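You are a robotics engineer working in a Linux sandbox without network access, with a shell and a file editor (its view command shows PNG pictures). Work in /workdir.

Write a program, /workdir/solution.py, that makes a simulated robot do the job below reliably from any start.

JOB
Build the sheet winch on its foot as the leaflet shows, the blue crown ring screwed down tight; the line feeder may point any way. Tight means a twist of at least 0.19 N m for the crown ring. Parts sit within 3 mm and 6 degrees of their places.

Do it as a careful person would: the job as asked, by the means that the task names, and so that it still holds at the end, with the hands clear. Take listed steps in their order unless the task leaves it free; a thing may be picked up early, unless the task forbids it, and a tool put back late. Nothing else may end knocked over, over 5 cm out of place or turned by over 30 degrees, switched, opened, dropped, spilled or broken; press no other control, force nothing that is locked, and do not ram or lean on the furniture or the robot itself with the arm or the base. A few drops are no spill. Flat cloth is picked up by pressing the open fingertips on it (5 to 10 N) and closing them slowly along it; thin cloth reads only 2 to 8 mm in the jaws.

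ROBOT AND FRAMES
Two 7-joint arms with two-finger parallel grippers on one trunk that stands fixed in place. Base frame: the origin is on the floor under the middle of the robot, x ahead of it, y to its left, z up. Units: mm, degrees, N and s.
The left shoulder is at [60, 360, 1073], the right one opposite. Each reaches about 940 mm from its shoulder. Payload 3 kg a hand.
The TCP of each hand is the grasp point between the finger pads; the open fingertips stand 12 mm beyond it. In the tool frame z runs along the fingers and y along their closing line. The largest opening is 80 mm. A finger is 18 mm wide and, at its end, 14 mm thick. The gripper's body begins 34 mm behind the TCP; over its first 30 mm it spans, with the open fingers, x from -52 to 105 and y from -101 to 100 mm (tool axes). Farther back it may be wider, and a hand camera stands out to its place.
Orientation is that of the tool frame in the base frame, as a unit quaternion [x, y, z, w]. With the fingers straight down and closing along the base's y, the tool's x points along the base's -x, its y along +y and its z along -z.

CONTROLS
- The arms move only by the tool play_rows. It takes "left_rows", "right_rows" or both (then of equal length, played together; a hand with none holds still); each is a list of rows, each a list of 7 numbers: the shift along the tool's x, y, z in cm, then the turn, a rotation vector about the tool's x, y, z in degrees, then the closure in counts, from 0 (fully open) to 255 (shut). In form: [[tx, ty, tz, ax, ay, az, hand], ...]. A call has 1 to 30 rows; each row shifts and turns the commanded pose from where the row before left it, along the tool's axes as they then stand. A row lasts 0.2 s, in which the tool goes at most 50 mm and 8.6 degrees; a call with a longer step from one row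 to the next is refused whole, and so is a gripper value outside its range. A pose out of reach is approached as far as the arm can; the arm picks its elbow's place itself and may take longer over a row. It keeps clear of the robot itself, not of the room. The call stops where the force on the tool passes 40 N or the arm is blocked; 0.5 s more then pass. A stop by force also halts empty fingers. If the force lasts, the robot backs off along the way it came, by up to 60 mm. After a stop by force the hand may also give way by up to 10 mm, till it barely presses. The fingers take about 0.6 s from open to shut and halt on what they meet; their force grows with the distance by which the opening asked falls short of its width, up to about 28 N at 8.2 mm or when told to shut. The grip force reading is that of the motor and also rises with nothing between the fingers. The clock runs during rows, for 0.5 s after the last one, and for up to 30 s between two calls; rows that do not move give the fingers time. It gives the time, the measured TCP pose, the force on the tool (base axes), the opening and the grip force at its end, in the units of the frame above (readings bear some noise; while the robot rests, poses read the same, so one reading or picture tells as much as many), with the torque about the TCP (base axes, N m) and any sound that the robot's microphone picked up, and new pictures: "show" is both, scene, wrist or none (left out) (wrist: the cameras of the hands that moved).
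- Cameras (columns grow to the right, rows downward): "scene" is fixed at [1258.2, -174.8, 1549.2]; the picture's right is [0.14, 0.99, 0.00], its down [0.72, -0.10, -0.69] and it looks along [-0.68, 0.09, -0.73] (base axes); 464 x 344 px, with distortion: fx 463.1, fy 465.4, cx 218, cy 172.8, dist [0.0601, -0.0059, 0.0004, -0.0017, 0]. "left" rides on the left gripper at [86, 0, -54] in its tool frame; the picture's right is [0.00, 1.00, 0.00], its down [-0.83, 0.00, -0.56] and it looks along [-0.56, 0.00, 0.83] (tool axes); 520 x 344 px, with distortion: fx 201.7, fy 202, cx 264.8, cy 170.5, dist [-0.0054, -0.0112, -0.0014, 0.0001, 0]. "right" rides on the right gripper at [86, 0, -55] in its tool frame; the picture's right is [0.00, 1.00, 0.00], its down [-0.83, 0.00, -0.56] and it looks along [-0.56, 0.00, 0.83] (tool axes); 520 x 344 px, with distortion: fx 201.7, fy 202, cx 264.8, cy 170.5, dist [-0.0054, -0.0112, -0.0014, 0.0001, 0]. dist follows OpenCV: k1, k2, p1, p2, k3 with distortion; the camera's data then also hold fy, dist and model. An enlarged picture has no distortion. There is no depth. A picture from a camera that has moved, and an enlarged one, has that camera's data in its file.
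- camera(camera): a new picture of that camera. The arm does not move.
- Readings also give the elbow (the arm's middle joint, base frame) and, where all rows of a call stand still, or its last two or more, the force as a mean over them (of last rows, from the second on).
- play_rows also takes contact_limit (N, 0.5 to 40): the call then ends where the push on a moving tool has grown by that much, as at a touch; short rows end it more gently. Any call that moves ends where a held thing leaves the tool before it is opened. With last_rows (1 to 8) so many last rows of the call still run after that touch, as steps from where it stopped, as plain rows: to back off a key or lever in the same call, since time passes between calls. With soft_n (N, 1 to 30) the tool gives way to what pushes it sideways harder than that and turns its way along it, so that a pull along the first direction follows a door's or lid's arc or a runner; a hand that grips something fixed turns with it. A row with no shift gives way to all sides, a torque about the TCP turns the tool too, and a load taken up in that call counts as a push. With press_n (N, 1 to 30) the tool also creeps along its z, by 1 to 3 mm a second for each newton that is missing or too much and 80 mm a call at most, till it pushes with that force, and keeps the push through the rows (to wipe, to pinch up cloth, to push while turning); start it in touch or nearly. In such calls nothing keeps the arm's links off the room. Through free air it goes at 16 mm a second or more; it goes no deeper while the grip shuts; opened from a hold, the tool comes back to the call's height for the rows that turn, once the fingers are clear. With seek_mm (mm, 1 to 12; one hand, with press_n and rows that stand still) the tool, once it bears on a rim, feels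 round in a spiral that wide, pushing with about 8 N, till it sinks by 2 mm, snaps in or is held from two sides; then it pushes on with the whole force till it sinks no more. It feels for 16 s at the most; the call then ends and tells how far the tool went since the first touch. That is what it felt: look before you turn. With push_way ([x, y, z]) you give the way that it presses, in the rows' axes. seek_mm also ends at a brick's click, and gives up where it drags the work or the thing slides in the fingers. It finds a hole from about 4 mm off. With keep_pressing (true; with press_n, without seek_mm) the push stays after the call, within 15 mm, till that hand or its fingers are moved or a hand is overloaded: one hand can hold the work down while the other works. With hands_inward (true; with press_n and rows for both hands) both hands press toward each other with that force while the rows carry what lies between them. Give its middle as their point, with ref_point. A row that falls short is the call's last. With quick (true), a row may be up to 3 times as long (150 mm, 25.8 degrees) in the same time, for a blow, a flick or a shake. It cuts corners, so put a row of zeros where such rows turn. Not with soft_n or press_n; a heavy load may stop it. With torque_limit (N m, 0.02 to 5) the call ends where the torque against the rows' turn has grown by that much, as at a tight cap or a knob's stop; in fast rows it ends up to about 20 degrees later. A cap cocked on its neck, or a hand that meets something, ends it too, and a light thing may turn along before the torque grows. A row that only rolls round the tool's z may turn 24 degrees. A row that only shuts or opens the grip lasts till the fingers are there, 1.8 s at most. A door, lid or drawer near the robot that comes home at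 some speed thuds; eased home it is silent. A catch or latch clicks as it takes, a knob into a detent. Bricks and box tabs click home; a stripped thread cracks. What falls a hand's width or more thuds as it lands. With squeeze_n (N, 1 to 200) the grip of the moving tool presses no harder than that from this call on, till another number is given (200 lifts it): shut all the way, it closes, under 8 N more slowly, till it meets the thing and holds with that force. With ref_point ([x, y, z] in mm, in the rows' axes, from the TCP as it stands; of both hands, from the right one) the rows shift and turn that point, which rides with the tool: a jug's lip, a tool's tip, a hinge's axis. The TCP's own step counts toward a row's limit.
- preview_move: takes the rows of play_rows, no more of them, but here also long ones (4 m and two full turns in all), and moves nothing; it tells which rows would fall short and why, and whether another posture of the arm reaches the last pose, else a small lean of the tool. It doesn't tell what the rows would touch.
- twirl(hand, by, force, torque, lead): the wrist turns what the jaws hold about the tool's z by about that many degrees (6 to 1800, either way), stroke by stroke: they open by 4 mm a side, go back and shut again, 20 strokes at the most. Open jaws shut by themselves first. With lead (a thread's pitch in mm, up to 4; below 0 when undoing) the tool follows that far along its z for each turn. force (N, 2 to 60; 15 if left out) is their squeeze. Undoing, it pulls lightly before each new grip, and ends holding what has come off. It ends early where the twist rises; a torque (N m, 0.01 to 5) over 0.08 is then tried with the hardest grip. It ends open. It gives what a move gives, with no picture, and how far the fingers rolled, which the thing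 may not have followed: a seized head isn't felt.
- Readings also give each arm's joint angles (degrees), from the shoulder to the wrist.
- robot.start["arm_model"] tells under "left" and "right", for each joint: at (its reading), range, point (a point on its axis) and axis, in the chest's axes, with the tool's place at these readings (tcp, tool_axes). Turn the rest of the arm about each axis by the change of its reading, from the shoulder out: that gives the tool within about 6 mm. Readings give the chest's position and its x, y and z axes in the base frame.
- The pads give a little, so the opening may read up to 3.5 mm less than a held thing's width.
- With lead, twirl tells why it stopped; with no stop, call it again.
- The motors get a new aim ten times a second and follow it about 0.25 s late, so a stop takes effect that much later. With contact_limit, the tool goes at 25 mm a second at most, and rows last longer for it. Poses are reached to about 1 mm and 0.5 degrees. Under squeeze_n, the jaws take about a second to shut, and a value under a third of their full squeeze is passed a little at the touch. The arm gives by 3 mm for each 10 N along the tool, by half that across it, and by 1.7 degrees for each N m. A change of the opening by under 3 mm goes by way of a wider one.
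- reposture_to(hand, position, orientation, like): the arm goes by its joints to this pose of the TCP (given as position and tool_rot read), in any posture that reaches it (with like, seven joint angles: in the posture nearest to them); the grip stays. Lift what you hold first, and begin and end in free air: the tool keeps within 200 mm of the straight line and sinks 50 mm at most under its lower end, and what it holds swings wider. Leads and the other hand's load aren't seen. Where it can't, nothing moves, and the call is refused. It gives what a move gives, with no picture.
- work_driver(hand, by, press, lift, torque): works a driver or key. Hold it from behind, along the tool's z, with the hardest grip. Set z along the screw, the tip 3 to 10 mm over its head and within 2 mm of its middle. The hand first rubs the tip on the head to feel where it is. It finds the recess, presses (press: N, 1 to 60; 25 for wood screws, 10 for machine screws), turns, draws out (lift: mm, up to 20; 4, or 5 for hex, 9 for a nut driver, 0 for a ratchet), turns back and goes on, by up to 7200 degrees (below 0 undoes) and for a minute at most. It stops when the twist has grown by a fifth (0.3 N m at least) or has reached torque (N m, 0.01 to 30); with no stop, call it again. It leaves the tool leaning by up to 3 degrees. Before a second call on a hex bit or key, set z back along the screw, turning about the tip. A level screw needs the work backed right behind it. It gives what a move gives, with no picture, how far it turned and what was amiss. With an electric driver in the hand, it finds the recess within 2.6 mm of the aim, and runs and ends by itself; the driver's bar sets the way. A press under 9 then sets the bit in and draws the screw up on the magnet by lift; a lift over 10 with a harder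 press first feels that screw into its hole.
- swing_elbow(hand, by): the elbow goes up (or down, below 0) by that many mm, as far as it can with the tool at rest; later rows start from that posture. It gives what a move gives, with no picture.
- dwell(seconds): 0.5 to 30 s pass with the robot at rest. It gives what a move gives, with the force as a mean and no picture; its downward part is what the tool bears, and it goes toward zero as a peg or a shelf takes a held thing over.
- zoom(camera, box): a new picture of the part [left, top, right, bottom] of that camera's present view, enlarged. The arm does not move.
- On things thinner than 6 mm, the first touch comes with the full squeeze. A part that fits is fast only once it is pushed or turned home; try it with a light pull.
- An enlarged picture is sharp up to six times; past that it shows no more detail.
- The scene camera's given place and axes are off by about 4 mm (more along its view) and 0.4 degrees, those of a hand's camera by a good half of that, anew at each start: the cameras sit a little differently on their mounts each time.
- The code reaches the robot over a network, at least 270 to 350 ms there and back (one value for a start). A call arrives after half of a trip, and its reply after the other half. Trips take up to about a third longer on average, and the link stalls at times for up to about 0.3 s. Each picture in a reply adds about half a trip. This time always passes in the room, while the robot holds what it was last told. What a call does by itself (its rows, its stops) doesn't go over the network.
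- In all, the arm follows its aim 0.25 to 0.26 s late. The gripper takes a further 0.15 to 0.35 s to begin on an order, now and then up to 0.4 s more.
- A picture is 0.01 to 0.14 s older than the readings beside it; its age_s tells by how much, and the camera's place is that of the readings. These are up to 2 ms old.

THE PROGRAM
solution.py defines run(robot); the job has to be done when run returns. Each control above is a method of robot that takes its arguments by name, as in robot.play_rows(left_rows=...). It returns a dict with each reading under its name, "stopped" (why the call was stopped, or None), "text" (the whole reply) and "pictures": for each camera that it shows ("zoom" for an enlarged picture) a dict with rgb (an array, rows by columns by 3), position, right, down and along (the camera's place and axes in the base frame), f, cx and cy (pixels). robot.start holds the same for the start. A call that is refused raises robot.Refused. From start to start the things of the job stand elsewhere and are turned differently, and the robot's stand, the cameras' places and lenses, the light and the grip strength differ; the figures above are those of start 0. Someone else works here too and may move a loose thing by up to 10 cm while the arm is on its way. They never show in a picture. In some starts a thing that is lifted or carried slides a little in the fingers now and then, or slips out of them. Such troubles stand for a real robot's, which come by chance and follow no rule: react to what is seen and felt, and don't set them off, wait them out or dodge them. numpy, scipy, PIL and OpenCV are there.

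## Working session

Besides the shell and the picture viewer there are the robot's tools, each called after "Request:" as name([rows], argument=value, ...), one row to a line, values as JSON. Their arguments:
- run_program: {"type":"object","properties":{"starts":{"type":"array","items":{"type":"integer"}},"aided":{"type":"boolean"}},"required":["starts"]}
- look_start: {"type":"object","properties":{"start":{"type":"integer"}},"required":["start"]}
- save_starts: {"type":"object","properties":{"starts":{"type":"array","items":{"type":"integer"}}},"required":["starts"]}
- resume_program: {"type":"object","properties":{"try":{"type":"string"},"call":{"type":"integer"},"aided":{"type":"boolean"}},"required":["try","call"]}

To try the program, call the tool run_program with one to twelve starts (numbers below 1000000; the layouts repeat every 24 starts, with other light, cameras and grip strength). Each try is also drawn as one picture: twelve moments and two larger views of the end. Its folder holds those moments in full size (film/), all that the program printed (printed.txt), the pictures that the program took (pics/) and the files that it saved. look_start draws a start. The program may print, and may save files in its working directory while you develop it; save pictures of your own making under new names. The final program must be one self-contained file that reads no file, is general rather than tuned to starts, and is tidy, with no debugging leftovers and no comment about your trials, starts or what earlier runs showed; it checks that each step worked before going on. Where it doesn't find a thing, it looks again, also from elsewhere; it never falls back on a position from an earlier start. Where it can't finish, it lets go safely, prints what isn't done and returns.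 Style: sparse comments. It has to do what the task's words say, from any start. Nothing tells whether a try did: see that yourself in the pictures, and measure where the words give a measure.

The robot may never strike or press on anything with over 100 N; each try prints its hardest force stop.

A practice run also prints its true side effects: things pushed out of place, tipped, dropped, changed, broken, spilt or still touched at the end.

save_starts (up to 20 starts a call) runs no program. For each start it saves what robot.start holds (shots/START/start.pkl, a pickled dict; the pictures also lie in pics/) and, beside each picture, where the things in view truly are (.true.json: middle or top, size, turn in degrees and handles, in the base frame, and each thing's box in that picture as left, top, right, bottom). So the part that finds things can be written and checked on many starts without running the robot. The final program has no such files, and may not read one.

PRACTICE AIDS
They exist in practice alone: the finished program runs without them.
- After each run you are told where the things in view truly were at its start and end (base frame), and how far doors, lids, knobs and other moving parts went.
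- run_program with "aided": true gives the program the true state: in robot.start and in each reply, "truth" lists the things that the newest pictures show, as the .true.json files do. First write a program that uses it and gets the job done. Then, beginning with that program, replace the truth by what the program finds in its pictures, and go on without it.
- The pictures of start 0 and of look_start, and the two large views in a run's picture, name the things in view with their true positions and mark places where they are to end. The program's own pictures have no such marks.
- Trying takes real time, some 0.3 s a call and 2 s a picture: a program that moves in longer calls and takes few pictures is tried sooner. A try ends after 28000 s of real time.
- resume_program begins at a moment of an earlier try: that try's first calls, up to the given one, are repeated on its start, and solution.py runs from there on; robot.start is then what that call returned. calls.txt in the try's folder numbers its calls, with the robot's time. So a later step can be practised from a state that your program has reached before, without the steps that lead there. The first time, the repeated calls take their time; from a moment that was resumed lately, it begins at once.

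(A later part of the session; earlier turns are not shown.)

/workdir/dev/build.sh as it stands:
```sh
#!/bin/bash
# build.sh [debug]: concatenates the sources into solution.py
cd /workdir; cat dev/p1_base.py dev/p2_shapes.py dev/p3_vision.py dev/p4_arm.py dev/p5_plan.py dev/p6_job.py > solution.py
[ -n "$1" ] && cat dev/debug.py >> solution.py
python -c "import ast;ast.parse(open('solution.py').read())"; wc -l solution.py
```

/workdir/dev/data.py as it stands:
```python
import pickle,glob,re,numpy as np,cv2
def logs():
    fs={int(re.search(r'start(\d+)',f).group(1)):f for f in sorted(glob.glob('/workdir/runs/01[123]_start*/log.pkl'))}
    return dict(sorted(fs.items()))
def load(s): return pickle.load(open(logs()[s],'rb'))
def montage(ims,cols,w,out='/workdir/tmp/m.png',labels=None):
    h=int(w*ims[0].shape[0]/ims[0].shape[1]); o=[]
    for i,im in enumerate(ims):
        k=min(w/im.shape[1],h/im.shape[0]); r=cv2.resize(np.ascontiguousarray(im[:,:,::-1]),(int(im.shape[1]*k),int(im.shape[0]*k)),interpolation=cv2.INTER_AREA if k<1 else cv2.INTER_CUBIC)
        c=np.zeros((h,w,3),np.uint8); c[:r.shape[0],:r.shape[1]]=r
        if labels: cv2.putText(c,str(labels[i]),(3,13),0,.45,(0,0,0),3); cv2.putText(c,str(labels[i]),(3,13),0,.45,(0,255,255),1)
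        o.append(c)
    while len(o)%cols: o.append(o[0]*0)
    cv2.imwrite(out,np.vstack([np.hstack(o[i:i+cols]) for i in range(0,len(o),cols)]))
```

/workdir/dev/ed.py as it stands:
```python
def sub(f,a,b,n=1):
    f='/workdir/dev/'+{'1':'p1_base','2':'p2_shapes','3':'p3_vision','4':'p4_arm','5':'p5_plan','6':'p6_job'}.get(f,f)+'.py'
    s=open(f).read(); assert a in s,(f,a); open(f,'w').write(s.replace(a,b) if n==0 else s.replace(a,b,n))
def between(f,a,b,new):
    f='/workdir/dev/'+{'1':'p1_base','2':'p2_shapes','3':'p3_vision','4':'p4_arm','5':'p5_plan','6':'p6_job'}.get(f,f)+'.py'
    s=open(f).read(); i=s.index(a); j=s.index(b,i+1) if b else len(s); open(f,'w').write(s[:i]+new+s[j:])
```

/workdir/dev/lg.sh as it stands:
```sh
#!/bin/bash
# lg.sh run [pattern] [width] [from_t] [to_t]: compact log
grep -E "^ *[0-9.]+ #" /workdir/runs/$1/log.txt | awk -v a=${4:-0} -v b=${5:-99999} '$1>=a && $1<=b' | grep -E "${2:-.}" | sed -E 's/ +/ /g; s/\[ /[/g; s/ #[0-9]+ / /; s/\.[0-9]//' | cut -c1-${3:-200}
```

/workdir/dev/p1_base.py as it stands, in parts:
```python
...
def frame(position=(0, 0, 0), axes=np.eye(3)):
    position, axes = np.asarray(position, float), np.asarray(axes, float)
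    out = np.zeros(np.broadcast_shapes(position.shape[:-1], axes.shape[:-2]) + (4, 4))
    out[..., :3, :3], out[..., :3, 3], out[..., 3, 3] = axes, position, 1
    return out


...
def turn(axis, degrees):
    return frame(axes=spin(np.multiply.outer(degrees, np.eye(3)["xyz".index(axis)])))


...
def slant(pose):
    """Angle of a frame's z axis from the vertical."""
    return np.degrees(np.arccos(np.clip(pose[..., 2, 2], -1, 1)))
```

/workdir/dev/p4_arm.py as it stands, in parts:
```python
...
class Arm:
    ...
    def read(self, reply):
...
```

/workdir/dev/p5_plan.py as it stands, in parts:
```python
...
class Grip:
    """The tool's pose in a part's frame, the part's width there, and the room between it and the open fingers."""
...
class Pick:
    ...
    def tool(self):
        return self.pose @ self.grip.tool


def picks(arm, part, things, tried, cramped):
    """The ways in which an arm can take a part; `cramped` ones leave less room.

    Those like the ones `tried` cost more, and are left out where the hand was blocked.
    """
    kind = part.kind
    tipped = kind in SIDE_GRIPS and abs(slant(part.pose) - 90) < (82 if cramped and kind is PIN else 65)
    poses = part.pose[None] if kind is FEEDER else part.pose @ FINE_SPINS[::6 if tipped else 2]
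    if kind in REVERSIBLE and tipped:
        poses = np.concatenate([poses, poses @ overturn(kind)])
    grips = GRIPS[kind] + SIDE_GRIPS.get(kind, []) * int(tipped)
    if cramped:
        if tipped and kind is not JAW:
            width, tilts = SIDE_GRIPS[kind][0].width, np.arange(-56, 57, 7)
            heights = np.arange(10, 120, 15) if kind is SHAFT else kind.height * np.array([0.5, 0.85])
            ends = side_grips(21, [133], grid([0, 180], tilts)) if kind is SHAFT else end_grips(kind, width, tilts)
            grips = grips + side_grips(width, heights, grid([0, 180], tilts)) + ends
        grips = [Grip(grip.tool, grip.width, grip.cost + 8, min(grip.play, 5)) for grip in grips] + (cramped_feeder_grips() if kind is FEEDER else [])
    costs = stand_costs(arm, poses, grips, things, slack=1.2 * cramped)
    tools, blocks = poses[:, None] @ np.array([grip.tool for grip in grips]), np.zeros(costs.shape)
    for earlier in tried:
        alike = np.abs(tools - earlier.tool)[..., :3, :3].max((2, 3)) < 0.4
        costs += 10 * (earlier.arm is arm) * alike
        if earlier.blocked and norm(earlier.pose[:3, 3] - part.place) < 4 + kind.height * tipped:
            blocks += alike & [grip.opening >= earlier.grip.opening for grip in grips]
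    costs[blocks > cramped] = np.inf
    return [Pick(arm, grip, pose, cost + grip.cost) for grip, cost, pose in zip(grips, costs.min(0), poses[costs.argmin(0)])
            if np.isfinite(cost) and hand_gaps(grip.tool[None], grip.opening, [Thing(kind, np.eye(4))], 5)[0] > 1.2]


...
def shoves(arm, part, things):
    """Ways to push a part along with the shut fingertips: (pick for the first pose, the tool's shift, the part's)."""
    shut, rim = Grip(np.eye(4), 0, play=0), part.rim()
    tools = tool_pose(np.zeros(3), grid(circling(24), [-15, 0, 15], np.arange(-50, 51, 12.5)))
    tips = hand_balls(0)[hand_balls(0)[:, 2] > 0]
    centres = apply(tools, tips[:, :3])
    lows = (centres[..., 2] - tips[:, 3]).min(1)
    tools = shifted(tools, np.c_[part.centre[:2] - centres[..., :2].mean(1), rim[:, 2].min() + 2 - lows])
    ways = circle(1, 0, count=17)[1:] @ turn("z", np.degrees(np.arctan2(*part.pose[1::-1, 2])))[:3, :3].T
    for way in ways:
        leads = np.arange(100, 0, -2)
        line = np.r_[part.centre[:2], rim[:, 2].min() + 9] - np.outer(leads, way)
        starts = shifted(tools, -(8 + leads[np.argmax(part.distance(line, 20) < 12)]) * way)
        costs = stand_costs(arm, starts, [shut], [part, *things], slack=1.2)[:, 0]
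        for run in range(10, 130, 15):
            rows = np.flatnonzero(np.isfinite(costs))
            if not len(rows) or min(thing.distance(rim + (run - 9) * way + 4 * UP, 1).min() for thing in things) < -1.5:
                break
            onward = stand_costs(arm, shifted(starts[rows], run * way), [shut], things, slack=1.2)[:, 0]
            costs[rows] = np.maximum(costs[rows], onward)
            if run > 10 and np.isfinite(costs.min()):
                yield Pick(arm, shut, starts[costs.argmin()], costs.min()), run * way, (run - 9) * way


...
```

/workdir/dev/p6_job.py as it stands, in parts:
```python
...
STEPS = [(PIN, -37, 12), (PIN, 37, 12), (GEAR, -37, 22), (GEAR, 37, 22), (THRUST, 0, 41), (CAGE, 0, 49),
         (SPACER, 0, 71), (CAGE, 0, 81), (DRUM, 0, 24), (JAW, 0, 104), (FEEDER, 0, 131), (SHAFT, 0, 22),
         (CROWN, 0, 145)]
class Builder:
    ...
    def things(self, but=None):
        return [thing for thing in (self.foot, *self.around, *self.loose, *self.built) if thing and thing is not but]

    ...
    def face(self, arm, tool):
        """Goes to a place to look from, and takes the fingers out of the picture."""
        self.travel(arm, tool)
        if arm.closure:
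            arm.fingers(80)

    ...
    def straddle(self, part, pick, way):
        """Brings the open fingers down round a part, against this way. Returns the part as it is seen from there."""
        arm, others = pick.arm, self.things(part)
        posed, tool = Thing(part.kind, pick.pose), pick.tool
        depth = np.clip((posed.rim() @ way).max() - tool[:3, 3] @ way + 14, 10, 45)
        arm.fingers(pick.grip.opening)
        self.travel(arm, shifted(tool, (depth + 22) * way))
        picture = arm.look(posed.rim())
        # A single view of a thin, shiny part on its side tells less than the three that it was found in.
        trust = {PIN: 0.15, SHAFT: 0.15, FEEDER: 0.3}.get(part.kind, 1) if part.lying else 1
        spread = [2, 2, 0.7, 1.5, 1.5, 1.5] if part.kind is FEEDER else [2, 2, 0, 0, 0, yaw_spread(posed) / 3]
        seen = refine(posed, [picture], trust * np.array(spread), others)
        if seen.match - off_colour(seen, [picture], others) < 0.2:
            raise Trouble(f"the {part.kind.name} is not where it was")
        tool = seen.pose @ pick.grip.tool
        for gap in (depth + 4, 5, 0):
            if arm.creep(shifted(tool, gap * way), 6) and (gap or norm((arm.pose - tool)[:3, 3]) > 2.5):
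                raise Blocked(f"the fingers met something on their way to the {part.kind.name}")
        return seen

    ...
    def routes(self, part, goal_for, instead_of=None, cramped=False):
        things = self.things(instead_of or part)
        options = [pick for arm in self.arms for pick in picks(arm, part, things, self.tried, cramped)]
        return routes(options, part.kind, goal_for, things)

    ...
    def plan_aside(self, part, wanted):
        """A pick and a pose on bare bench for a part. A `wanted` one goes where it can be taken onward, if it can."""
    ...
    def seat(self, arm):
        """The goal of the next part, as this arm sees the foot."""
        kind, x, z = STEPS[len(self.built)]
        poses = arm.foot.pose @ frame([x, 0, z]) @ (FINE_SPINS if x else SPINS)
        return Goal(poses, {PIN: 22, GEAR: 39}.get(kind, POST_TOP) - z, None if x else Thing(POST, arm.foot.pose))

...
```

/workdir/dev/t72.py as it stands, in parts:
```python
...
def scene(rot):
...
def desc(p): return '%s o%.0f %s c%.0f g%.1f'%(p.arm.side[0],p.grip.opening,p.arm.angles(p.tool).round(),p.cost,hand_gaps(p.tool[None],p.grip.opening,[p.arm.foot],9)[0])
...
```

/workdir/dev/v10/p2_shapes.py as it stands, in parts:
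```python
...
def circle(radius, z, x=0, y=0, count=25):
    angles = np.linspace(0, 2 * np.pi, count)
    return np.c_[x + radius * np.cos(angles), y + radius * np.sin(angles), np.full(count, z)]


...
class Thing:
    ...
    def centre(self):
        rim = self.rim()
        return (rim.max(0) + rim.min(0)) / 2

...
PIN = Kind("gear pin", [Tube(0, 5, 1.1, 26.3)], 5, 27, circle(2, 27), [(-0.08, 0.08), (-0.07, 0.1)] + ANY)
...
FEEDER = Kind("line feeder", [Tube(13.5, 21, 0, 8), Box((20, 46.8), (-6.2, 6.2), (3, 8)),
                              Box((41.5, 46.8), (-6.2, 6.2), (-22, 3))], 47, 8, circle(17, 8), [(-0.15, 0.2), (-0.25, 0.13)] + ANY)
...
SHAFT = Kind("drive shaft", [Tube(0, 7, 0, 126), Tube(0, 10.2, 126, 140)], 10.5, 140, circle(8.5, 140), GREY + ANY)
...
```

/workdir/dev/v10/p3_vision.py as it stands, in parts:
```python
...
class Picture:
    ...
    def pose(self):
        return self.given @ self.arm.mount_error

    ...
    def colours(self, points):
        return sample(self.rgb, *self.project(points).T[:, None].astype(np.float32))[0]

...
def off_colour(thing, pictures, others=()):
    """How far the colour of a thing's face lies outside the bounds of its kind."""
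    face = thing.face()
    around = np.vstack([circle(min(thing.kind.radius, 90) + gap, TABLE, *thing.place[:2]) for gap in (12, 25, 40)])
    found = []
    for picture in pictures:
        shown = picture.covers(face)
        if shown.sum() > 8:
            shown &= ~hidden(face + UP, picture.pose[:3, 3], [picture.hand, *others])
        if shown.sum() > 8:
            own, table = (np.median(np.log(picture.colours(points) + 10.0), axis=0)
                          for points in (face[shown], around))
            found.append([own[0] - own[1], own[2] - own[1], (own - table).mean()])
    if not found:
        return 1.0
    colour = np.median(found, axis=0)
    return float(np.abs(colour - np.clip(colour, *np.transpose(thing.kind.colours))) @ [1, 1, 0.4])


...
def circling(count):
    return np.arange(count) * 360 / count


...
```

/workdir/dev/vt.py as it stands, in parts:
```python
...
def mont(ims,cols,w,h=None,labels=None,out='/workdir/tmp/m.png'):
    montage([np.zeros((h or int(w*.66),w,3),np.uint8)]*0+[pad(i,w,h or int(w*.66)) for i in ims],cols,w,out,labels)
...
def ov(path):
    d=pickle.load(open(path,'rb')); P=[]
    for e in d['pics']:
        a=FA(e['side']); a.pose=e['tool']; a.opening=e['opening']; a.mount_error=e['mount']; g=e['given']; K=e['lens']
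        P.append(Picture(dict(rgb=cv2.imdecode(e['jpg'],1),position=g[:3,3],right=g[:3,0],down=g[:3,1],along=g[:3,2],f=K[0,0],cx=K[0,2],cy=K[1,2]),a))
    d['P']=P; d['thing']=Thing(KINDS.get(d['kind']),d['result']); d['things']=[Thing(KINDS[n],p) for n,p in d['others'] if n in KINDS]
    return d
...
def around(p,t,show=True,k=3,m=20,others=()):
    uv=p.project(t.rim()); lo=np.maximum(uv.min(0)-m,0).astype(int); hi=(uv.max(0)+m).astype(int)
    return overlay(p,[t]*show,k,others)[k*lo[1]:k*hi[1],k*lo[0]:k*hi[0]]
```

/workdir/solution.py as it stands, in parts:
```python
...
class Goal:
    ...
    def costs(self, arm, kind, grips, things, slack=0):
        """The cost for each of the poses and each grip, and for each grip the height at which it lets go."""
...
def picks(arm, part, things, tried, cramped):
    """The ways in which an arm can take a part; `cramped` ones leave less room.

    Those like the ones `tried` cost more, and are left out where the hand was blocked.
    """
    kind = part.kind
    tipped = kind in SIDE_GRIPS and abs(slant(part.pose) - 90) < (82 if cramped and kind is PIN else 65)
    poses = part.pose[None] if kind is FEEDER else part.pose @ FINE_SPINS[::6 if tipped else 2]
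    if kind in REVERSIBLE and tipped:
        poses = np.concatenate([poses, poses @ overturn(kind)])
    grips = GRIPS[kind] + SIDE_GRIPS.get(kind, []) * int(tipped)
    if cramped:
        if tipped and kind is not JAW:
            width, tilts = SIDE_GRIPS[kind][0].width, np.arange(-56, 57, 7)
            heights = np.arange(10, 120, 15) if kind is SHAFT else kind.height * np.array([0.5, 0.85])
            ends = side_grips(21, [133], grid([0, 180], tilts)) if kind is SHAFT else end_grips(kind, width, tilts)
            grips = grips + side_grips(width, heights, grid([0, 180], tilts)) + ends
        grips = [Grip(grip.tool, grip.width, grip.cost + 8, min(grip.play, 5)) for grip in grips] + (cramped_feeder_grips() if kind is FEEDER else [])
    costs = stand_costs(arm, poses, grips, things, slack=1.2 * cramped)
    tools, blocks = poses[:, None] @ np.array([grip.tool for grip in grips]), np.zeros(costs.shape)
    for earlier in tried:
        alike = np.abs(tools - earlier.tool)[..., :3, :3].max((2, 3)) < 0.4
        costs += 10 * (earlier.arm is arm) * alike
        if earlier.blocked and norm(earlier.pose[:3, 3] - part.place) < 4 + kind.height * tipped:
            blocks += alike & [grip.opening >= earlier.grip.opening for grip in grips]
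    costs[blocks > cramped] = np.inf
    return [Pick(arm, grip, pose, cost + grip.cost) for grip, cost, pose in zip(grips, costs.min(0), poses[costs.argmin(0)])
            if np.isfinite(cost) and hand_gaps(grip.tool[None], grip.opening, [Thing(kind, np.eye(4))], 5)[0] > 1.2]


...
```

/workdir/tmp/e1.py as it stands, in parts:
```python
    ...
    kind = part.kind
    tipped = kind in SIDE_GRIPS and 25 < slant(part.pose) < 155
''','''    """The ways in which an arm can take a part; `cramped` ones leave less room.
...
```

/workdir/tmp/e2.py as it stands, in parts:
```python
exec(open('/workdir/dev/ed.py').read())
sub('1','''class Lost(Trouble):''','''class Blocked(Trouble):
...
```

```bash
cd /workdir; cat > dev/t73.py <<'E'
exec(open('/workdir/dev/vt.py').read())
ims=[]
for n in (8,12,16,10,14,18):
    d=ov('/workdir/runs/041_start162/ov%03d.pkl'%n); t=d['thing']
    print(n,[round(off_colour(t,[p],d['things']),2) for p in d['P']],[np.median(p.colours(t.face()),axis=0) for p in d['P']])
    ims+=[around(p,t,False,3,40) for p in d['P']]
mont(ims,6,240,220)
E
python dev/t73.py
```

```text
8 [0.9] [array([79., 49., 21.])]
12 [0.84] [array([60., 36., 16.])]
16 [0.93] [array([84., 51., 22.])]
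10 [0.14, 0.52, 0.0] [array([110.,  94.,  80.]), array([39., 27., 15.]), array([58., 53., 50.])]
14 [0.14, 0.47, 0.02] [array([114.,  97.,  83.]), array([42., 30., 18.]), array([62., 58., 52.])]
18 [0.15, 0.54, 0.0] [array([107.,  90.,  77.]), array([38., 27., 14.]), array([55., 50., 46.])]
```

View /workdir/tmp/m.png

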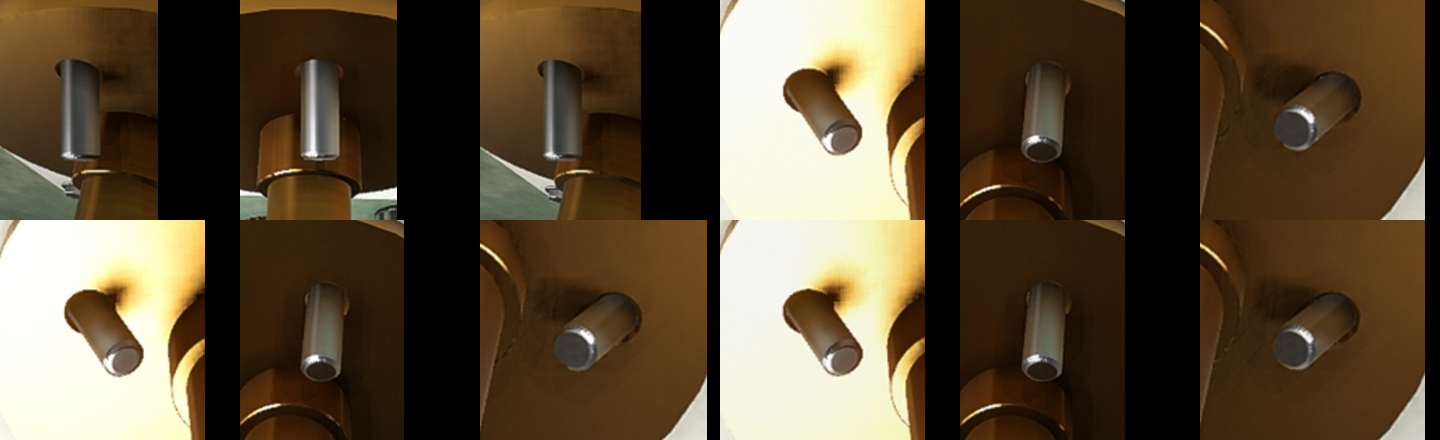

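```bash
cd /workdir; cat > tmp/e3.py <<'E'
exec(open('/workdir/dev/ed.py').read())
sub('3','''    face = thing.face()
    around =''','''    # A tipped pin mirrors what is beside it, so its outline must do.
    if thing.kind is PIN and slant(thing.pose) > 10 and thing.match > 0.38:
        return 0.0
    face = thing.face()
    around =''')
sub('6','''        # A single view of a thin, shiny part on its side tells less than the three that it was found in.
        trust = {PIN: 0.15, SHAFT: 0.15, FEEDER: 0.3}.get(part.kind, 1) if part.lying else 1
''','''        # A single view of a thin, shiny part that has tipped tells less than the three that it was found in.
        tipped = part.lying or part.kind is PIN and slant(part.pose) > 10
        trust = {PIN: 0.15, SHAFT: 0.15, FEEDER: 0.3}.get(part.kind, 1) if tipped else 1
''')
E
python tmp/e3.py; echo '{"162": {"stop": 1, "tries": 0, "resume": [0, "PIN", [750,-43,755]]}}' > dev/fault.json; bash dev/build.sh debug
```

```text
2130 solution.py
```

Request:
resume_program(try="036_start162", call=116, aided=true)

```text
start 162: the program ran to its end; ended at 365 s after 88 calls; force stops 0; side effects: none; picture: runs/042_start162/film.png
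truly, at the start (base frame, mm): gear pin middle [659.0, 3.0, 738.0], turned 16.0 degrees; winch gear middle [766.0, 174.0, 732.0], turned 61.0 degrees; roller cage middle [678.0, 143.0, 736.0], turned 170.0 degrees; gear pin middle [610.0, -226.0, 738.0], turned -44.0 degrees; winch gear middle [566.0, 265.0, 732.0], turned -155.0 degrees; roller cage middle [677.0, 219.0, 736.0], turned -7.0 degrees; thrust ring middle [904.0, 229.0, 729.0], turned -8.0 degrees; bearing spacer middle [900.0, 303.0, 730.0], turned 74.0 degrees; winch drum middle [828.0, -221.0, 765.0], turned -26.0 degrees; tailing jaw middle [596.0, -146.0, 739.0], turned -108.0 degrees; line feeder middle [811.0, 82.0, 736.0], turned -68.0 degrees; drive shaft middle [576.0, 25.0, 799.0], turned -101.0 degrees; crown ring middle [691.0, -272.0, 734.0], turned -50.0 degrees; winch parts block middle [578.0, 35.0, 748.0], turned -101.0 degrees; housing nut middle [590.0, -490.0, 739.0], turned -90.0 degrees; pump housing middle [702.0, -385.0, 753.0], turned -90.0 degrees
truly, at the end (base frame, mm): gear pin middle [659.0, 3.0, 738.0], turned 16.0 degrees; winch gear middle [766.0, 174.0, 732.0], turned 61.0 degrees; roller cage middle [678.0, 143.0, 736.0], turned 170.0 degrees; gear pin middle [750.0, -43.0, 755.0], turned 11.0 degrees; winch gear middle [566.0, 265.0, 732.0], turned -155.0 degrees; roller cage middle [677.0, 219.0, 736.0], turned -7.0 degrees; thrust ring middle [904.0, 229.0, 729.0], turned -8.0 degrees; bearing spacer middle [900.0, 303.0, 730.0], turned 74.0 degrees; winch drum middle [828.0, -221.0, 765.0], turned -26.0 degrees; tailing jaw middle [596.0, -146.0, 739.0], turned -108.0 degrees; line feeder middle [599.0, 199.0, 730.0], turned -10.0 degrees; drive shaft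 middle [576.0, 25.0, 799.0], turned -101.0 degrees; crown ring middle [691.0, -272.0, 734.0], turned -50.0 degrees; winch parts block middle [578.0, 35.0, 748.0], turned -101.0 degrees; leaflet middle [1054.0, -112.0, 858.0], turned -95.0 degrees; pump housing middle [702.0, -385.0, 753.0], turned -90.0 degrees
MB 269 built 0 tight False t 364.8 ['0:rs met something on their way to the gear pin']
```

```bash
cd /workdir; bash dev/lg.sh $(ls runs | tail -1) . 230 335 1200 | head -60
```

```text
 341 hunt ov007 gear pin [750. -43. 755.] -> gear pin@[750.4 -48. 742.7] tilt21 m1.09 [750. -43.2 755.5] cpu2 truth: pin[750, -43, 755] t21 feed[599, 199, 730] t20
 341 > advance 
 341 > take gear pin@[750.4 -48. 742.7] tilt21 m1.09, pick(right w10 play5 [743.8 -47.3 771.7][62. 12. -31.] c22) 
 352 fingers 15 -> 15.2 [360.3 -349.9 1290.5][-0. 0. 0.] F [-0.2 -0. 0.1]
 360 ~ ov008 gear pin@[751.2 -47.1 742.7] tilt21 m0.42 moved [0.8 0.9 0. ]
 363 creep to [741.9 -44.9 786.3] err [0.6 -0.7 1.4] [0.1 -0.1 -0. ] lag [0.4 -1.9 0.8] F [-1.2 -2.7 1.1]
 364 · play_ r {'contact_limit': 6} p [741.6, -44.4, 780.8] F [0.2, -0.3, -0.1] o 15.2 STOP stopped in row 3 (right hand): the force stopped in row 3 (right hand): the force on the tool changed by as much as was asked; the command
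 364 creep to [743.7 -45.9 776.6] err [-1.7 0.7 4.1] [0.1 -0.1 -0.1] lag [0. 0. 0.] F [0.2 -0.3 -0.1]
 364 !! take Blocked('the fingers met something on their way to the gear pin') truth: pin[750, -43, 755] t21 feed[599, 199, 730] t20
 364 end; real 208 s, cpu 14 s
```

```bash
cd /workdir; cat > tmp/e4.py <<'E'
exec(open('/workdir/dev/ed.py').read())
sub('5','''abs(slant(part.pose) - 90) < (82 if cramped and kind is PIN else 65)''','''25 < slant(part.pose) < 155''')
sub('5','''    shut, rim = Grip(np.eye(4), 0, play=0), part.rim()
''','''    shut, rim, runs = Grip(np.eye(4), 0, play=0), part.rim(), range(10, 130, 15)
    # A pin that leans in the mouth of a hole is only swung round by its top.
    if part.kind is PIN and 10 < slant(part.pose) < 40:
        rim, runs = rim[rim[:, 2] > part.centre[2]], (10, 19)
''')
sub('5','''        for run in range(10, 130, 15):''','''        for run in runs:''')
E
python tmp/e4.py; cat > dev/t74.py <<'E'
exec(open('/workdir/dev/t72.py').read().split("if __name__")[0])
for rot,second,yaw in ((1,0,180),(1,1,180),(0,1,180),(0,0,180),(1,0,165),(1,0,150)):
    b=scene(rot)
    if second: b.built=[Thing(PIN,b.seat(b.active).poses[0])]
    x=STEPS[second][1]; out=np.sign(x)
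    part=Thing(PIN,b.foot.pose@frame([x,0,0])@turn('z',90.-90*out+yaw)@frame([-1.5,0,17.6])@turn('y',21.)); b.loose.append(part)
    print(rot,second,yaw,part.centre,[desc(r[1]) for r in b.routes(part,b.seat)[:1]+b.routes(part,b.seat,cramped=True)[:1]],b.plan_aside(part,True) is not None)
    W=[w for arm in b.arms for w in shoves(arm,part,b.things(part))]
    for w in sorted(W,key=lambda w:w[0].cost)[:5]: print('   ',desc(w[0]),w[0].tool[:3,3]-part.centre,w[2])
E
timeout 200 python dev/t74.py
```

```text
Traceback (most recent call last):
  File "/workdir/dev/t74.py", line 1, in <module>
    exec(open('/workdir/dev/t72.py').read().split("if __name__")[0])
    ~~~~^^^^^^^^^^^^^^^^^^^^^^^^^^^^^^^^^^^^^^^^^^^^^^^^^^^^^^^^^^^^
  File "<string>", line 1
    exec(open('/workdir/dev/t71.py').read().split("
                                                  ^
SyntaxError: unterminated string literal (detected at line 1)
```

```bash
cd /workdir; sed -i '1s/.*/exec(open("\/workdir\/dev\/t72.py").read().rsplit("if __name__",1)[0])/' dev/t74.py; timeout 200 python dev/t74.py
```

```text
1 0 180 [750.  -43.6 755.4] [] False
    r o0 [ 60. -15. -50.] c3 g9.0 [ -9.7 -24.3  17.9] [3.8 9.2 0. ]
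    r o0 [ 75. -15. -37.] c3 g9.0 [  0.2 -25.4  18.3] [ 0. 10.  0.]
    r o0 [ 60. -15. -50.] c3 g9.0 [-16.8 -19.5  17.9] [7.1 7.1 0. ]
    r o0 [-75. -15.  50.] c3 g9.0 [  8.6 -24.5  17.9] [-3.8  9.2  0. ]
    r o0 [-60. -15.  37.] c4 g9.0 [ 16.2 -18.9  18.3] [-7.1  7.1  0. ]
1 1 180 [750.   23.6 755.4] [] False
    l o0 [-60.  15. -50.] c3 g9.0 [-9.7 24.3 17.9] [ 3.8 -9.2  0. ]
    l o0 [-60.  15. -50.] c3 g9.0 [-1.3 26.  17.9] [ -0. -10.   0.]
    l o0 [75. 15. 50.] c3 g9.0 [ 8.6 24.5 17.9] [-3.8 -9.2  0. ]
    l o0 [-60.  15. -50.] c3 g9.0 [-16.8  19.5  17.9] [ 7.1 -7.1  0. ]
    l o0 [60. 15. 37.] c4 g9.0 [16.2 18.9 18.3] [-7.1 -7.1  0. ]
0 1 180 [643.6 100.  755.4] [] False
    l o0 [ 15. -15.  25.] c3 g9.0 [24.5 -0.6 18.2] [-10.   0.   0.]
    l o0 [ 30. -15.  37.] c5 g9.0 [18.9 16.2 18.3] [-7.1 -7.1  0. ]
    l o0 [-30.  15.  25.] c5 g9.0 [22.9 -8.5 18.2] [-9.2  3.8  0. ]
    l o0 [ 30. -15.  25.] c5 g9.0 [22.9  8.5 18.2] [-9.2 -3.8  0. ]
    l o0 [-30.  15.  25.] c5 g8.5 [ 18.1 -15.6  18.2] [-7.1  7.1  0. ]
0 0 180 [576.4 100.  755.4] [] False
    r o0 [150.  15.  50.] c4 g9.0 [-24.3   9.7  17.9] [ 9.2 -3.8  0. ]
    l o0 [-150.  -15.   50.] c4 g9.0 [-24.3  -9.7  17.9] [9.2 3.8 0. ]
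    r o0 [150.  15.  50.] c4 g9.0 [-26.    1.3  17.9] [10. -0.  0.]
    l o0 [-150.  -15.   50.] c4 g9.0 [-26.   -1.3  17.9] [10. -0.  0.]
    r o0 [180.  15.  50.] c4 g9.0 [-24.4  -9.3  17.9] [9.2 3.8 0. ]
1 0 165 [750.9 -43.7 755.4] [] False
    r o0 [ 75. -15. -37.] c3 g9.0 [  3.1 -25.2  18.3] [-1.3  9.9  0. ]
    r o0 [ 75. -15. -37.] c3 g9.0 [ -5.5 -24.7  18.3] [2.6 9.7 0. ]
    r o0 [ 60. -15. -50.] c3 g9.0 [-14.7 -21.4  17.9] [6.1 7.9 0. ]
    r o0 [-75. -15.  50.] c4 g9.0 [ 11.2 -23.2  17.9] [-5.   8.7  0. ]
    r o0 [ 60. -15. -50.] c5 g9.0 [-20.3 -15.   17.9] [8.7 5.  0. ]
1 0 150 [751.7 -44.  755.4] ['r o15 [-92.  10.  24.] c36 g1.7'] True
    r o0 [ 60. -15. -50.] c3 g9.0 [-12.3 -23.   17.9] [5.  8.7 0. ]
    r o0 [ 75. -15. -37.] c3 g9.0 [ -2.7 -25.2  18.3] [1.3 9.9 0. ]
    r o0 [-75. -15.  50.] c3 g9.0 [  5.9 -25.4  17.9] [-2.6  9.7  0. ]
    r o0 [ 60. -15. -50.] c4 g9.0 [-18.7 -17.4  17.9] [7.9 6.1 0. ]
    r o0 [-60. -15.  37.] c4 g9.0 [ 14.1 -20.8  18.3] [-6.1  7.9  0. ]
```

```bash
cd /workdir; cat > tmp/e5.py <<'E'
exec(open('/workdir/dev/ed.py').read())
sub('5','''    shut, rim, runs = Grip(np.eye(4), 0, play=0), part.rim(), range(10, 130, 15)
    # A pin that leans in the mouth of a hole is only swung round by its top.
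    if part.kind is PIN and 10 < slant(part.pose) < 40:
        rim, runs = rim[rim[:, 2] > part.centre[2]], (10, 19)
''','''    shut, rim, runs, bearings = Grip(np.eye(4), 0, play=0), part.rim(), range(10, 130, 15), circling(16)
    # A pin that leans in the mouth of a hole is only swung aside by its top.
    if part.kind is PIN and 10 < slant(part.pose) < 40:
        rim, runs, bearings = rim[rim[:, 2] > part.centre[2]], (10, 19), np.array([-110, -90, 90, 110])
''')
sub('5','''    ways = circle(1, 0, count=17)[1:] @ turn("z", np.degrees(np.arctan2(*part.pose[1::-1, 2])))[:3, :3].T
    for way in ways:
''','''    for way in turn("z", bearings + np.degrees(np.arctan2(*part.pose[1::-1, 2])))[:, :3, 0]:
''')
E
python tmp/e5.py; sed -i 's/\[:5\]/[:3]/' dev/t74.py; timeout 200 python dev/t74.py;  echo '{"162": {"stop": 1, "tries": 1, "resume": [0, "PIN", [750,-43,755]]}}' > dev/fault.json; bash dev/build.sh debug
```

```text
1 0 180 [750.  -43.6 755.4] [] False
    r o0 [ 60.  15. -50.] c7 g9.0 [-26.8  -3.1  17.9] [10. -0.  0.]
    l o0 [ 30. -15. -50.] c8 g9.0 [-27.1  -2.8  17.9] [10. -0.  0.]
    r o0 [-45. -15.  25.] c8 g5.9 [24.7 -2.5 18.2] [-10.   0.   0.]
1 1 180 [750.   23.6 755.4] [] False
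    l o0 [-75. -15. -50.] c8 g9.0 [-25.9   3.7  17.9] [10. -0.  0.]
    l o0 [-90. -15. -50.] c8 g9.0 [23.1  4.1 17.9] [-10.   0.   0.]
    r o0 [90. 15. 12.] c9 g9.0 [-25.3   1.2  17.6] [10. -0.  0.]
0 1 180 [643.6 100.  755.4] [] False
    l o0 [15. 15. 50.] c7 g9.0 [ 3.7 25.9 17.9] [ -0. -10.   0.]
    l o0 [-45.  15.  25.] c8 g5.9 [  2.5 -24.7  18.2] [ 0. 10.  0.]
    r o0 [  0. -15.  12.] c8 g9.0 [  1.2 -25.3  17.6] [ 0. 10.  0.]
0 0 180 [576.4 100.  755.4] [] False
    l o0 [-30.  15. -37.] c7 g9.0 [-2.3 26.6 18.3] [ -0. -10.   0.]
    r o0 [120.  15.  50.] c8 g9.0 [-2.8 27.1 17.9] [ -0. -10.   0.]
    r o0 [ 45.  15. -25.] c8 g7.4 [ -2.5 -24.7  18.2] [ 0. 10.  0.]
1 0 165 [750.9 -43.7 755.4] [] False
    r o0 [-45. -15.  25.] c7 g9.0 [23.9 -8.7 18.2] [-9.7  2.6  0. ]
    r o0 [ 75. -15. -50.] c8 g7.4 [-23.4   2.   17.9] [ 9.7 -2.6  0. ]
    l o0 [ 30. -15. -50.] c9 g9.0 [-26.3   3.4  17.9] [ 9.7 -2.6  0. ]
1 0 150 [751.7 -44.  755.4] ['r o15 [-92.  10.  24.] c36 g1.7'] True
    r o0 [-60. -15.  37.] c5 g8.7 [ 21.5 -15.4  18.3] [-8.7  5.   0. ]
    r o0 [-45. -15.  12.] c8 g9.0 [23.5 -5.9 17.6] [-9.8  1.7  0. ]
    r o0 [ 60. -15. -50.] c9 g4.4 [-22.1   8.   17.9] [ 8.7 -5.   0. ]
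2132 solution.py
```

Request:
resume_program(try="036_start162", call=116, aided=true)

```text
start 162: the program ran to its end; ended at 552 s after 179 calls; force stops 0; side effects: none; picture: runs/043_start162/film.png
truly, at the start (base frame, mm): gear pin middle [659.0, 3.0, 738.0], turned 16.0 degrees; winch gear middle [766.0, 174.0, 732.0], turned 61.0 degrees; roller cage middle [678.0, 143.0, 736.0], turned 170.0 degrees; gear pin middle [610.0, -226.0, 738.0], turned -44.0 degrees; winch gear middle [566.0, 265.0, 732.0], turned -155.0 degrees; roller cage middle [677.0, 219.0, 736.0], turned -7.0 degrees; thrust ring middle [904.0, 229.0, 729.0], turned -8.0 degrees; bearing spacer middle [900.0, 303.0, 730.0], turned 74.0 degrees; winch drum middle [828.0, -221.0, 765.0], turned -26.0 degrees; tailing jaw middle [596.0, -146.0, 739.0], turned -108.0 degrees; line feeder middle [811.0, 82.0, 736.0], turned -68.0 degrees; drive shaft middle [576.0, 25.0, 799.0], turned -101.0 degrees; crown ring middle [691.0, -272.0, 734.0], turned -50.0 degrees; winch parts block middle [578.0, 35.0, 748.0], turned -101.0 degrees; housing nut middle [590.0, -490.0, 739.0], turned -90.0 degrees; pump housing middle [702.0, -385.0, 753.0], turned -90.0 degrees
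truly, at the end (base frame, mm): gear pin middle [659.0, 3.0, 738.0], turned 16.0 degrees; winch gear middle [766.0, 174.0, 732.0], turned 61.0 degrees; roller cage middle [678.0, 143.0, 736.0], turned 170.0 degrees; gear pin middle [740.0, -45.0, 752.0], turned 75.0 degrees; winch gear middle [566.0, 265.0, 732.0], turned -155.0 degrees; roller cage middle [677.0, 219.0, 736.0], turned -7.0 degrees; thrust ring middle [904.0, 229.0, 729.0], turned -8.0 degrees; bearing spacer middle [900.0, 303.0, 730.0], turned 74.0 degrees; winch drum middle [828.0, -221.0, 765.0], turned -26.0 degrees; tailing jaw middle [596.0, -146.0, 739.0], turned -108.0 degrees; line feeder middle [599.0, 199.0, 730.0], turned -10.0 degrees; drive shaft middle [576.0, 25.0, 799.0], turned -101.0 degrees; crown ring middle [691.0, -272.0, 734.0], turned -50.0 degrees; winch parts block middle [578.0, 35.0, 748.0], turned -101.0 degrees; leaflet middle [1054.0, -112.0, 858.0], turned -95.0 degrees; pump housing middle [702.0, -385.0, 753.0], turned -90.0 degrees
MB 265 built 0 tight False t 552.1 ['0:no grip suits the gear pin', '0:rs met something on their way to the gear pin']
```

```bash
cd /workdir; bash dev/lg.sh $(ls runs | tail -1) . 200 335 1200 | head -70
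```

```text
 343 hunt ov007 gear pin [750. -43. 755.] -> gear pin@[750.5 -48.2 743. ] tilt21 m1.06 [749.9 -43.3 755.8] cpu2 truth: pin[750, -43, 755] t21 feed[599, 199, 730] t20
 343 > advance 
 343 > make_way gear pin@[750.5 -48.2 743. ] tilt21 m1.06 {'wanted': True}
 343 > set_aside gear pin@[750.5 -48.2 743. ] tilt21 m1.06, True 
 343 > plan_aside gear pin@[750.5 -48.2 743. ] tilt21 m1.06, True 
 343 < set_aside False cpu2
 343 > shove gear pin@[750.5 -48.2 743. ] tilt21 m1.06 
 361 fingers 0 -> 0.1 [359.9 -349.7 1289.9][0. 0. -0.] F [0. -0.1 -0.2]
 369 creep to [772.7 -43.6 778. ] err [0.1 0.7 1. ] [-0.2 -0.1 0.2] lag [-0.2 -0.4 0. ] F [0. 0.4 0.5]
 370 creep to [772.7 -43.6 774. ] err [-0.5 -0.9 -0.3] [-0.2 -0.1 -0.3] lag [-0.7 -1.2 -0.3] F [0.1 -0.2 -0.1]
 372 creep to [753.3 -46.8 773.7] err [0.6 -0.1 1.7] [0.1 -0.1 -0. ] lag [-0.1 -1.3 1.4] F [0.4 1. 3.9]
 374 < shove None cpu6
 374 !! make_way Trouble('no grip suits the gear pin') truth: pin[740, -45, 752] t89 feed[599, 199, 730] t20
 374 > recover 
 374 > free_hand 
 375 > seated gear pin@[751. -47.6 737. ] tilt0 m0.00 
 381 fingers 80 -> 79.7 [751.2 -111.3 925. ][90. 0. -12.] F [-0.1 -0. -0.1]
 381 ~ ov008 gear pin@[750.3 -47.6 739.8] tilt0 m0.19 moved [-0.7 -0.1 2.8]
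 385 ~ ov009 gear pin@[751.1 -47.4 732.7] tilt0 m0.22 moved [0.1 0.2 -4.3]
 392 ~ ov010 gear pin@[751.5 -46.8 738.8] tilt0 m0.07 moved [0.4 0.7 1.8]
 392 < seated False cpu0
 392 > survey 
 392 > study gear pin@[750.5 -48.2 743. ] tilt21 m1.06, 0.35 
 402 ~ ov011 gear pin@[748.3 -43.7 745.6] tilt26 m0.12 moved [-2.2 4.5 2.6]
 402 ~ ov012 gear pin@[747.7 -44. 745.9] tilt26 m0.13 moved [-0.6 -0.2 0.3]
 402 ~ ov013 gear pin@[748.5 -34.4 744. ] tilt0 m0.10 moved [-0.8 3.9 0. ]
 402 < study () cpu0
 439 > find_moved list 
 439 newness [738.8 -45.5 737. ] 0.91
 455 hunt ov014 gear pin [738.8 -45.5 737. ] -> gear pin@[727.4 -42.1 751.9] tilt90 m0.72 [740.8 -45. 752. ] cpu2 truth: pin[740, -45, 752] t89 feed[599, 199, 730] t20
 455 newness [690.8 314.5 737. ] 0.11
 469 hunt ov015 gear pin [690.8 314.5 737. ] -> None None cpu2 truth: pin[740, -45, 752] t89 feed[599, 199, 730] t20
 469 newness [618.8 146.5 737. ] 0.04
 484 hunt ov016 gear pin [618.8 146.5 737. ] -> None None cpu4 truth: pin[740, -45, 752] t89 feed[599, 199, 730] t20
 484 newness [588.8 -33.5 737. ] 0.03
 484 < find_moved None cpu11
 484 > study gear pin@[660.4 2.9 725. ] tilt0 m0.28, 0.35 
 501 ~ ov017 gear pin@[659.9 3.4 724.1] tilt1 m0.42 moved [-0.6 0.5 -0.9]
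 501 ~ ov018 gear pin@[659.9 3.4 724.1] tilt1 m0.41 moved [0. 0. 0.1]
 501 ~ ov019 gear pin@[659.9 3.2 725. ] tilt0 m0.40 moved [0.2 0.1 0. ]
 501 < study (gear pin@[659.9 3.2 725. ] tilt0 m0.40) cpu0
 501 > study gear pin@[285.2 -8.2 725. ] tilt0 m0.27, 0.35 
 515 ~ ov020 gear pin@[284.9 -7.3 729.3] tilt8 m0.05 moved [-0.3 0.9 4.3]
 515 ~ ov021 gear pin@[284.8 -6.5 730.2] tilt10 m0.06 moved [-0.1 0.8 0.9]
 515 ~ ov022 gear pin@[285.2 -9.4 725. ] tilt0 m0.05 moved [1.7 -0.9 0. ]
 515 < study () cpu0
 515 > study gear pin@[280.7 7.7 725. ] tilt0 m0.25, 0.35 
 528 ~ ov023 gear pin@[279.7 4.2 728.3] tilt21 m0.10 moved [-1. -3.5 3.3]
 528 ~ ov024 gear pin@[281.6 5.2 727.8] tilt18 m0.10 moved [1.8 1. -0.4]
 528 ~ ov025 gear pin@[284.2 13. 725. ] tilt0 m0.08 moved [1.6 3.8 0. ]
 528 < study () cpu0
 528 < survey None cpu15
 528 rss 265
 528 seen leaf(960,-103 t0 m63) bloc(579,34 t0 m49) hous(712,-386 t0 m44) shaf(577,25 t0 m53) drum(829,-221 t0 m53) jaw(598,-146 t0 m51) ring(693,-272 t0 m63) spac(900,303 t0 m58) ring(904,229 t0 m66)
 528 < recover None cpu15
 528 > advance 
 528 > take gear pin@[727.4 -42.1 751.9] tilt90 m0.72, pick(right w10 play5 [728.2 -42.2 762.9][-12. 0. -28.] c48) 
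 537 fingers 15 -> 14.8 [359.9 -350.2 1289.7][-0. 0. 0.] F [-0.1 0.2 0.2]
 546 ~ ov026 gear pin@[754.3 -48.8 751.9] tilt90 m0.53 moved [0.5 -1. 0. ]
 549 creep to [728.7 -43.1 776.9] err [-2.8 0.2 -0.3] [-0.1 -0.1 0.1] lag [-0.9 0.9 1. ] F [0.5 0.3 -0.9]
 550 creep to [728.7 -43.1 767.9] err [-0.4 -1.1 -1.2] [-0. -0.1 -0.1] lag [-1.3 -0.3 -0.2] F [-0.2 -0.9 0. ]
 552 · play_ r {'contact_limit': 6} p [728.4, -43.8, 765.2] F [-1.2, -1.9, -0.9] o 14.7 STOP stopped in row 1 (right hand): the force stopped in row 1 (right hand): the force on the tool changed by as
 552 creep to [728.7 -43.1 762.9] err [0.2 -1.4 2.2] [0.1 0.1 -0. ] lag [0. 0. 0.] F [-1.2 -1.9 -0.9]
 552 !! take Blocked('the fingers met something on their way to the gear pin') truth: pin[740, -45, 752] t89 feed[599, 199, 730] t20
 552 end; real 467 s, cpu 40 s
```

```bash
cd /workdir; cat > tmp/e6.py <<'E'
exec(open('/workdir/dev/ed.py').read())
sub('5','''    costs[blocks > cramped] = np.inf
''','''    costs[blocks > (cramped and kind is not PIN)] = np.inf
''')
E
python tmp/e6.py; echo '{}' > dev/fault.json; bash dev/build.sh; mkdir -p dev/v11; cp dev/p[1-6]*.py dev/v11/; diff <(cat dev/v10/p[1-6]*.py) solution.py; python -m pyflakes solution.py 2>&1 | head
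```

```text
1805 solution.py
18a19,22
> class Blocked(Trouble):
>     """The hand has met something."""
> 
> 
529a534,536
>     # A tipped pin mirrors what is beside it, so its outline must do.
>     if thing.kind is PIN and slant(thing.pose) > 10 and thing.match > 0.38:
>         return 0.0
890c897
<             raise Trouble(f"the {self.side} arm stopped: {stopped}")
---
>             raise Blocked(f"the {self.side} arm stopped: {stopped}")
1095a1103
>     blocked: bool = False
1103c1111,1114
<     """The ways in which an arm can take a part; `cramped` ones leave less room. Those like the ones `tried` cost more."""
---
>     """The ways in which an arm can take a part; `cramped` ones leave less room.
> 
>     Those like the ones `tried` cost more, and are left out where the hand was blocked.
>     """
1117a1129
>     tools, blocks = poses[:, None] @ np.array([grip.tool for grip in grips]), np.zeros(costs.shape)
1119,1120c1131,1135
<         tools = poses[:, None] @ np.array([grip.tool for grip in grips])
<         costs += 10 * (earlier.arm is arm) * (np.abs(tools - earlier.tool)[..., :3, :3].max((2, 3)) < 0.4)
---
>         alike = np.abs(tools - earlier.tool)[..., :3, :3].max((2, 3)) < 0.4
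>         costs += 10 * (earlier.arm is arm) * alike
>         if earlier.blocked and norm(earlier.pose[:3, 3] - part.place) < 4 + kind.height * tipped:
>             blocks += alike & [grip.opening >= earlier.grip.opening for grip in grips]
>     costs[blocks > (cramped and kind is not PIN)] = np.inf
1137c1152,1155
<     shut, rim = Grip(np.eye(4), 0, play=0), part.rim()
---
>     shut, rim, runs, bearings = Grip(np.eye(4), 0, play=0), part.rim(), range(10, 130, 15), circling(16)
>     # A pin that leans in the mouth of a hole is only swung aside by its top.
>     if part.kind is PIN and 10 < slant(part.pose) < 40:
>         rim, runs, bearings = rim[rim[:, 2] > part.centre[2]], (10, 19), np.array([-110, -90, 90, 110])
1143,1144c1161
<     ways = circle(1, 0, count=17)[1:] @ turn("z", np.degrees(np.arctan2(*part.pose[1::-1, 2])))[:3, :3].T
<     for way in ways:
---
>     for way in turn("z", bearings + np.degrees(np.arctan2(*part.pose[1::-1, 2])))[:, :3, 0]:
1149c1166
<         for run in range(10, 130, 15):
---
>         for run in runs:
1281,1282c1298,1301
<         if self.handled and self.handled.kind in set(self.missing()) - {SHAFT}:
<             self.loose += self.study(self.handled, 0.35)
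---
>         wanted = self.handled and self.handled.kind in set(self.missing()) - {SHAFT}
>         studied = self.study(self.handled, 0.35) if wanted else []
>         self.loose += studied
>         sure = [part for part in studied if part.match > 0.47]
1289c1308
<             self.around, self.loose = ([thing for thing in group if self.in_place(thing, pictures)]
---
>             self.around, self.loose = ([thing for thing in group if thing in sure or self.in_place(thing, pictures)]
1428,1432c1447,1449
<     def take(self, part, pick):
<         arm, grip, others = pick.arm, pick.grip, self.things(part)
<         self.use(arm)
<         self.tried.append(pick)
<         self.handled = part
---
>     def straddle(self, part, pick, way):
>         """Brings the open fingers down round a part, against this way. Returns the part as it is seen from there."""
>         arm, others = pick.arm, self.things(part)
1434d1450
<         way = unit(UP - tool[2, 1] * tool[:3, 1])
1436c1452
<         arm.fingers(grip.opening)
---
>         arm.fingers(pick.grip.opening)
1439,1440c1455,1457
<         # A single view of a thin, shiny part on its side tells less than the three that it was found in.
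<         trust = {PIN: 0.15, SHAFT: 0.15, FEEDER: 0.3}.get(part.kind, 1) if part.lying else 1
---
>         # A single view of a thin, shiny part that has tipped tells less than the three that it was found in.
>         tipped = part.lying or part.kind is PIN and slant(part.pose) > 10
>         trust = {PIN: 0.15, SHAFT: 0.15, FEEDER: 0.3}.get(part.kind, 1) if tipped else 1
1445c1462
<         tool = seen.pose @ grip.tool
---
>         tool = seen.pose @ pick.grip.tool
1448c1465,1478
<                 raise Trouble(f"the fingers met something on their way to the {part.kind.name}")
---
>                 raise Blocked(f"the fingers met something on their way to the {part.kind.name}")
>         return seen
> 
>     def take(self, part, pick):
>         arm, grip = pick.arm, pick.grip
>         self.use(arm)
>         self.tried.append(pick)
>         self.handled = part
>         way = unit(UP - pick.tool[2, 1] * pick.tool[:3, 1])
>         try:
>             seen = self.straddle(part, pick, way)
>         except Blocked:
>             pick.blocked = True
>             raise
python3.13: No module named pyflakes
```

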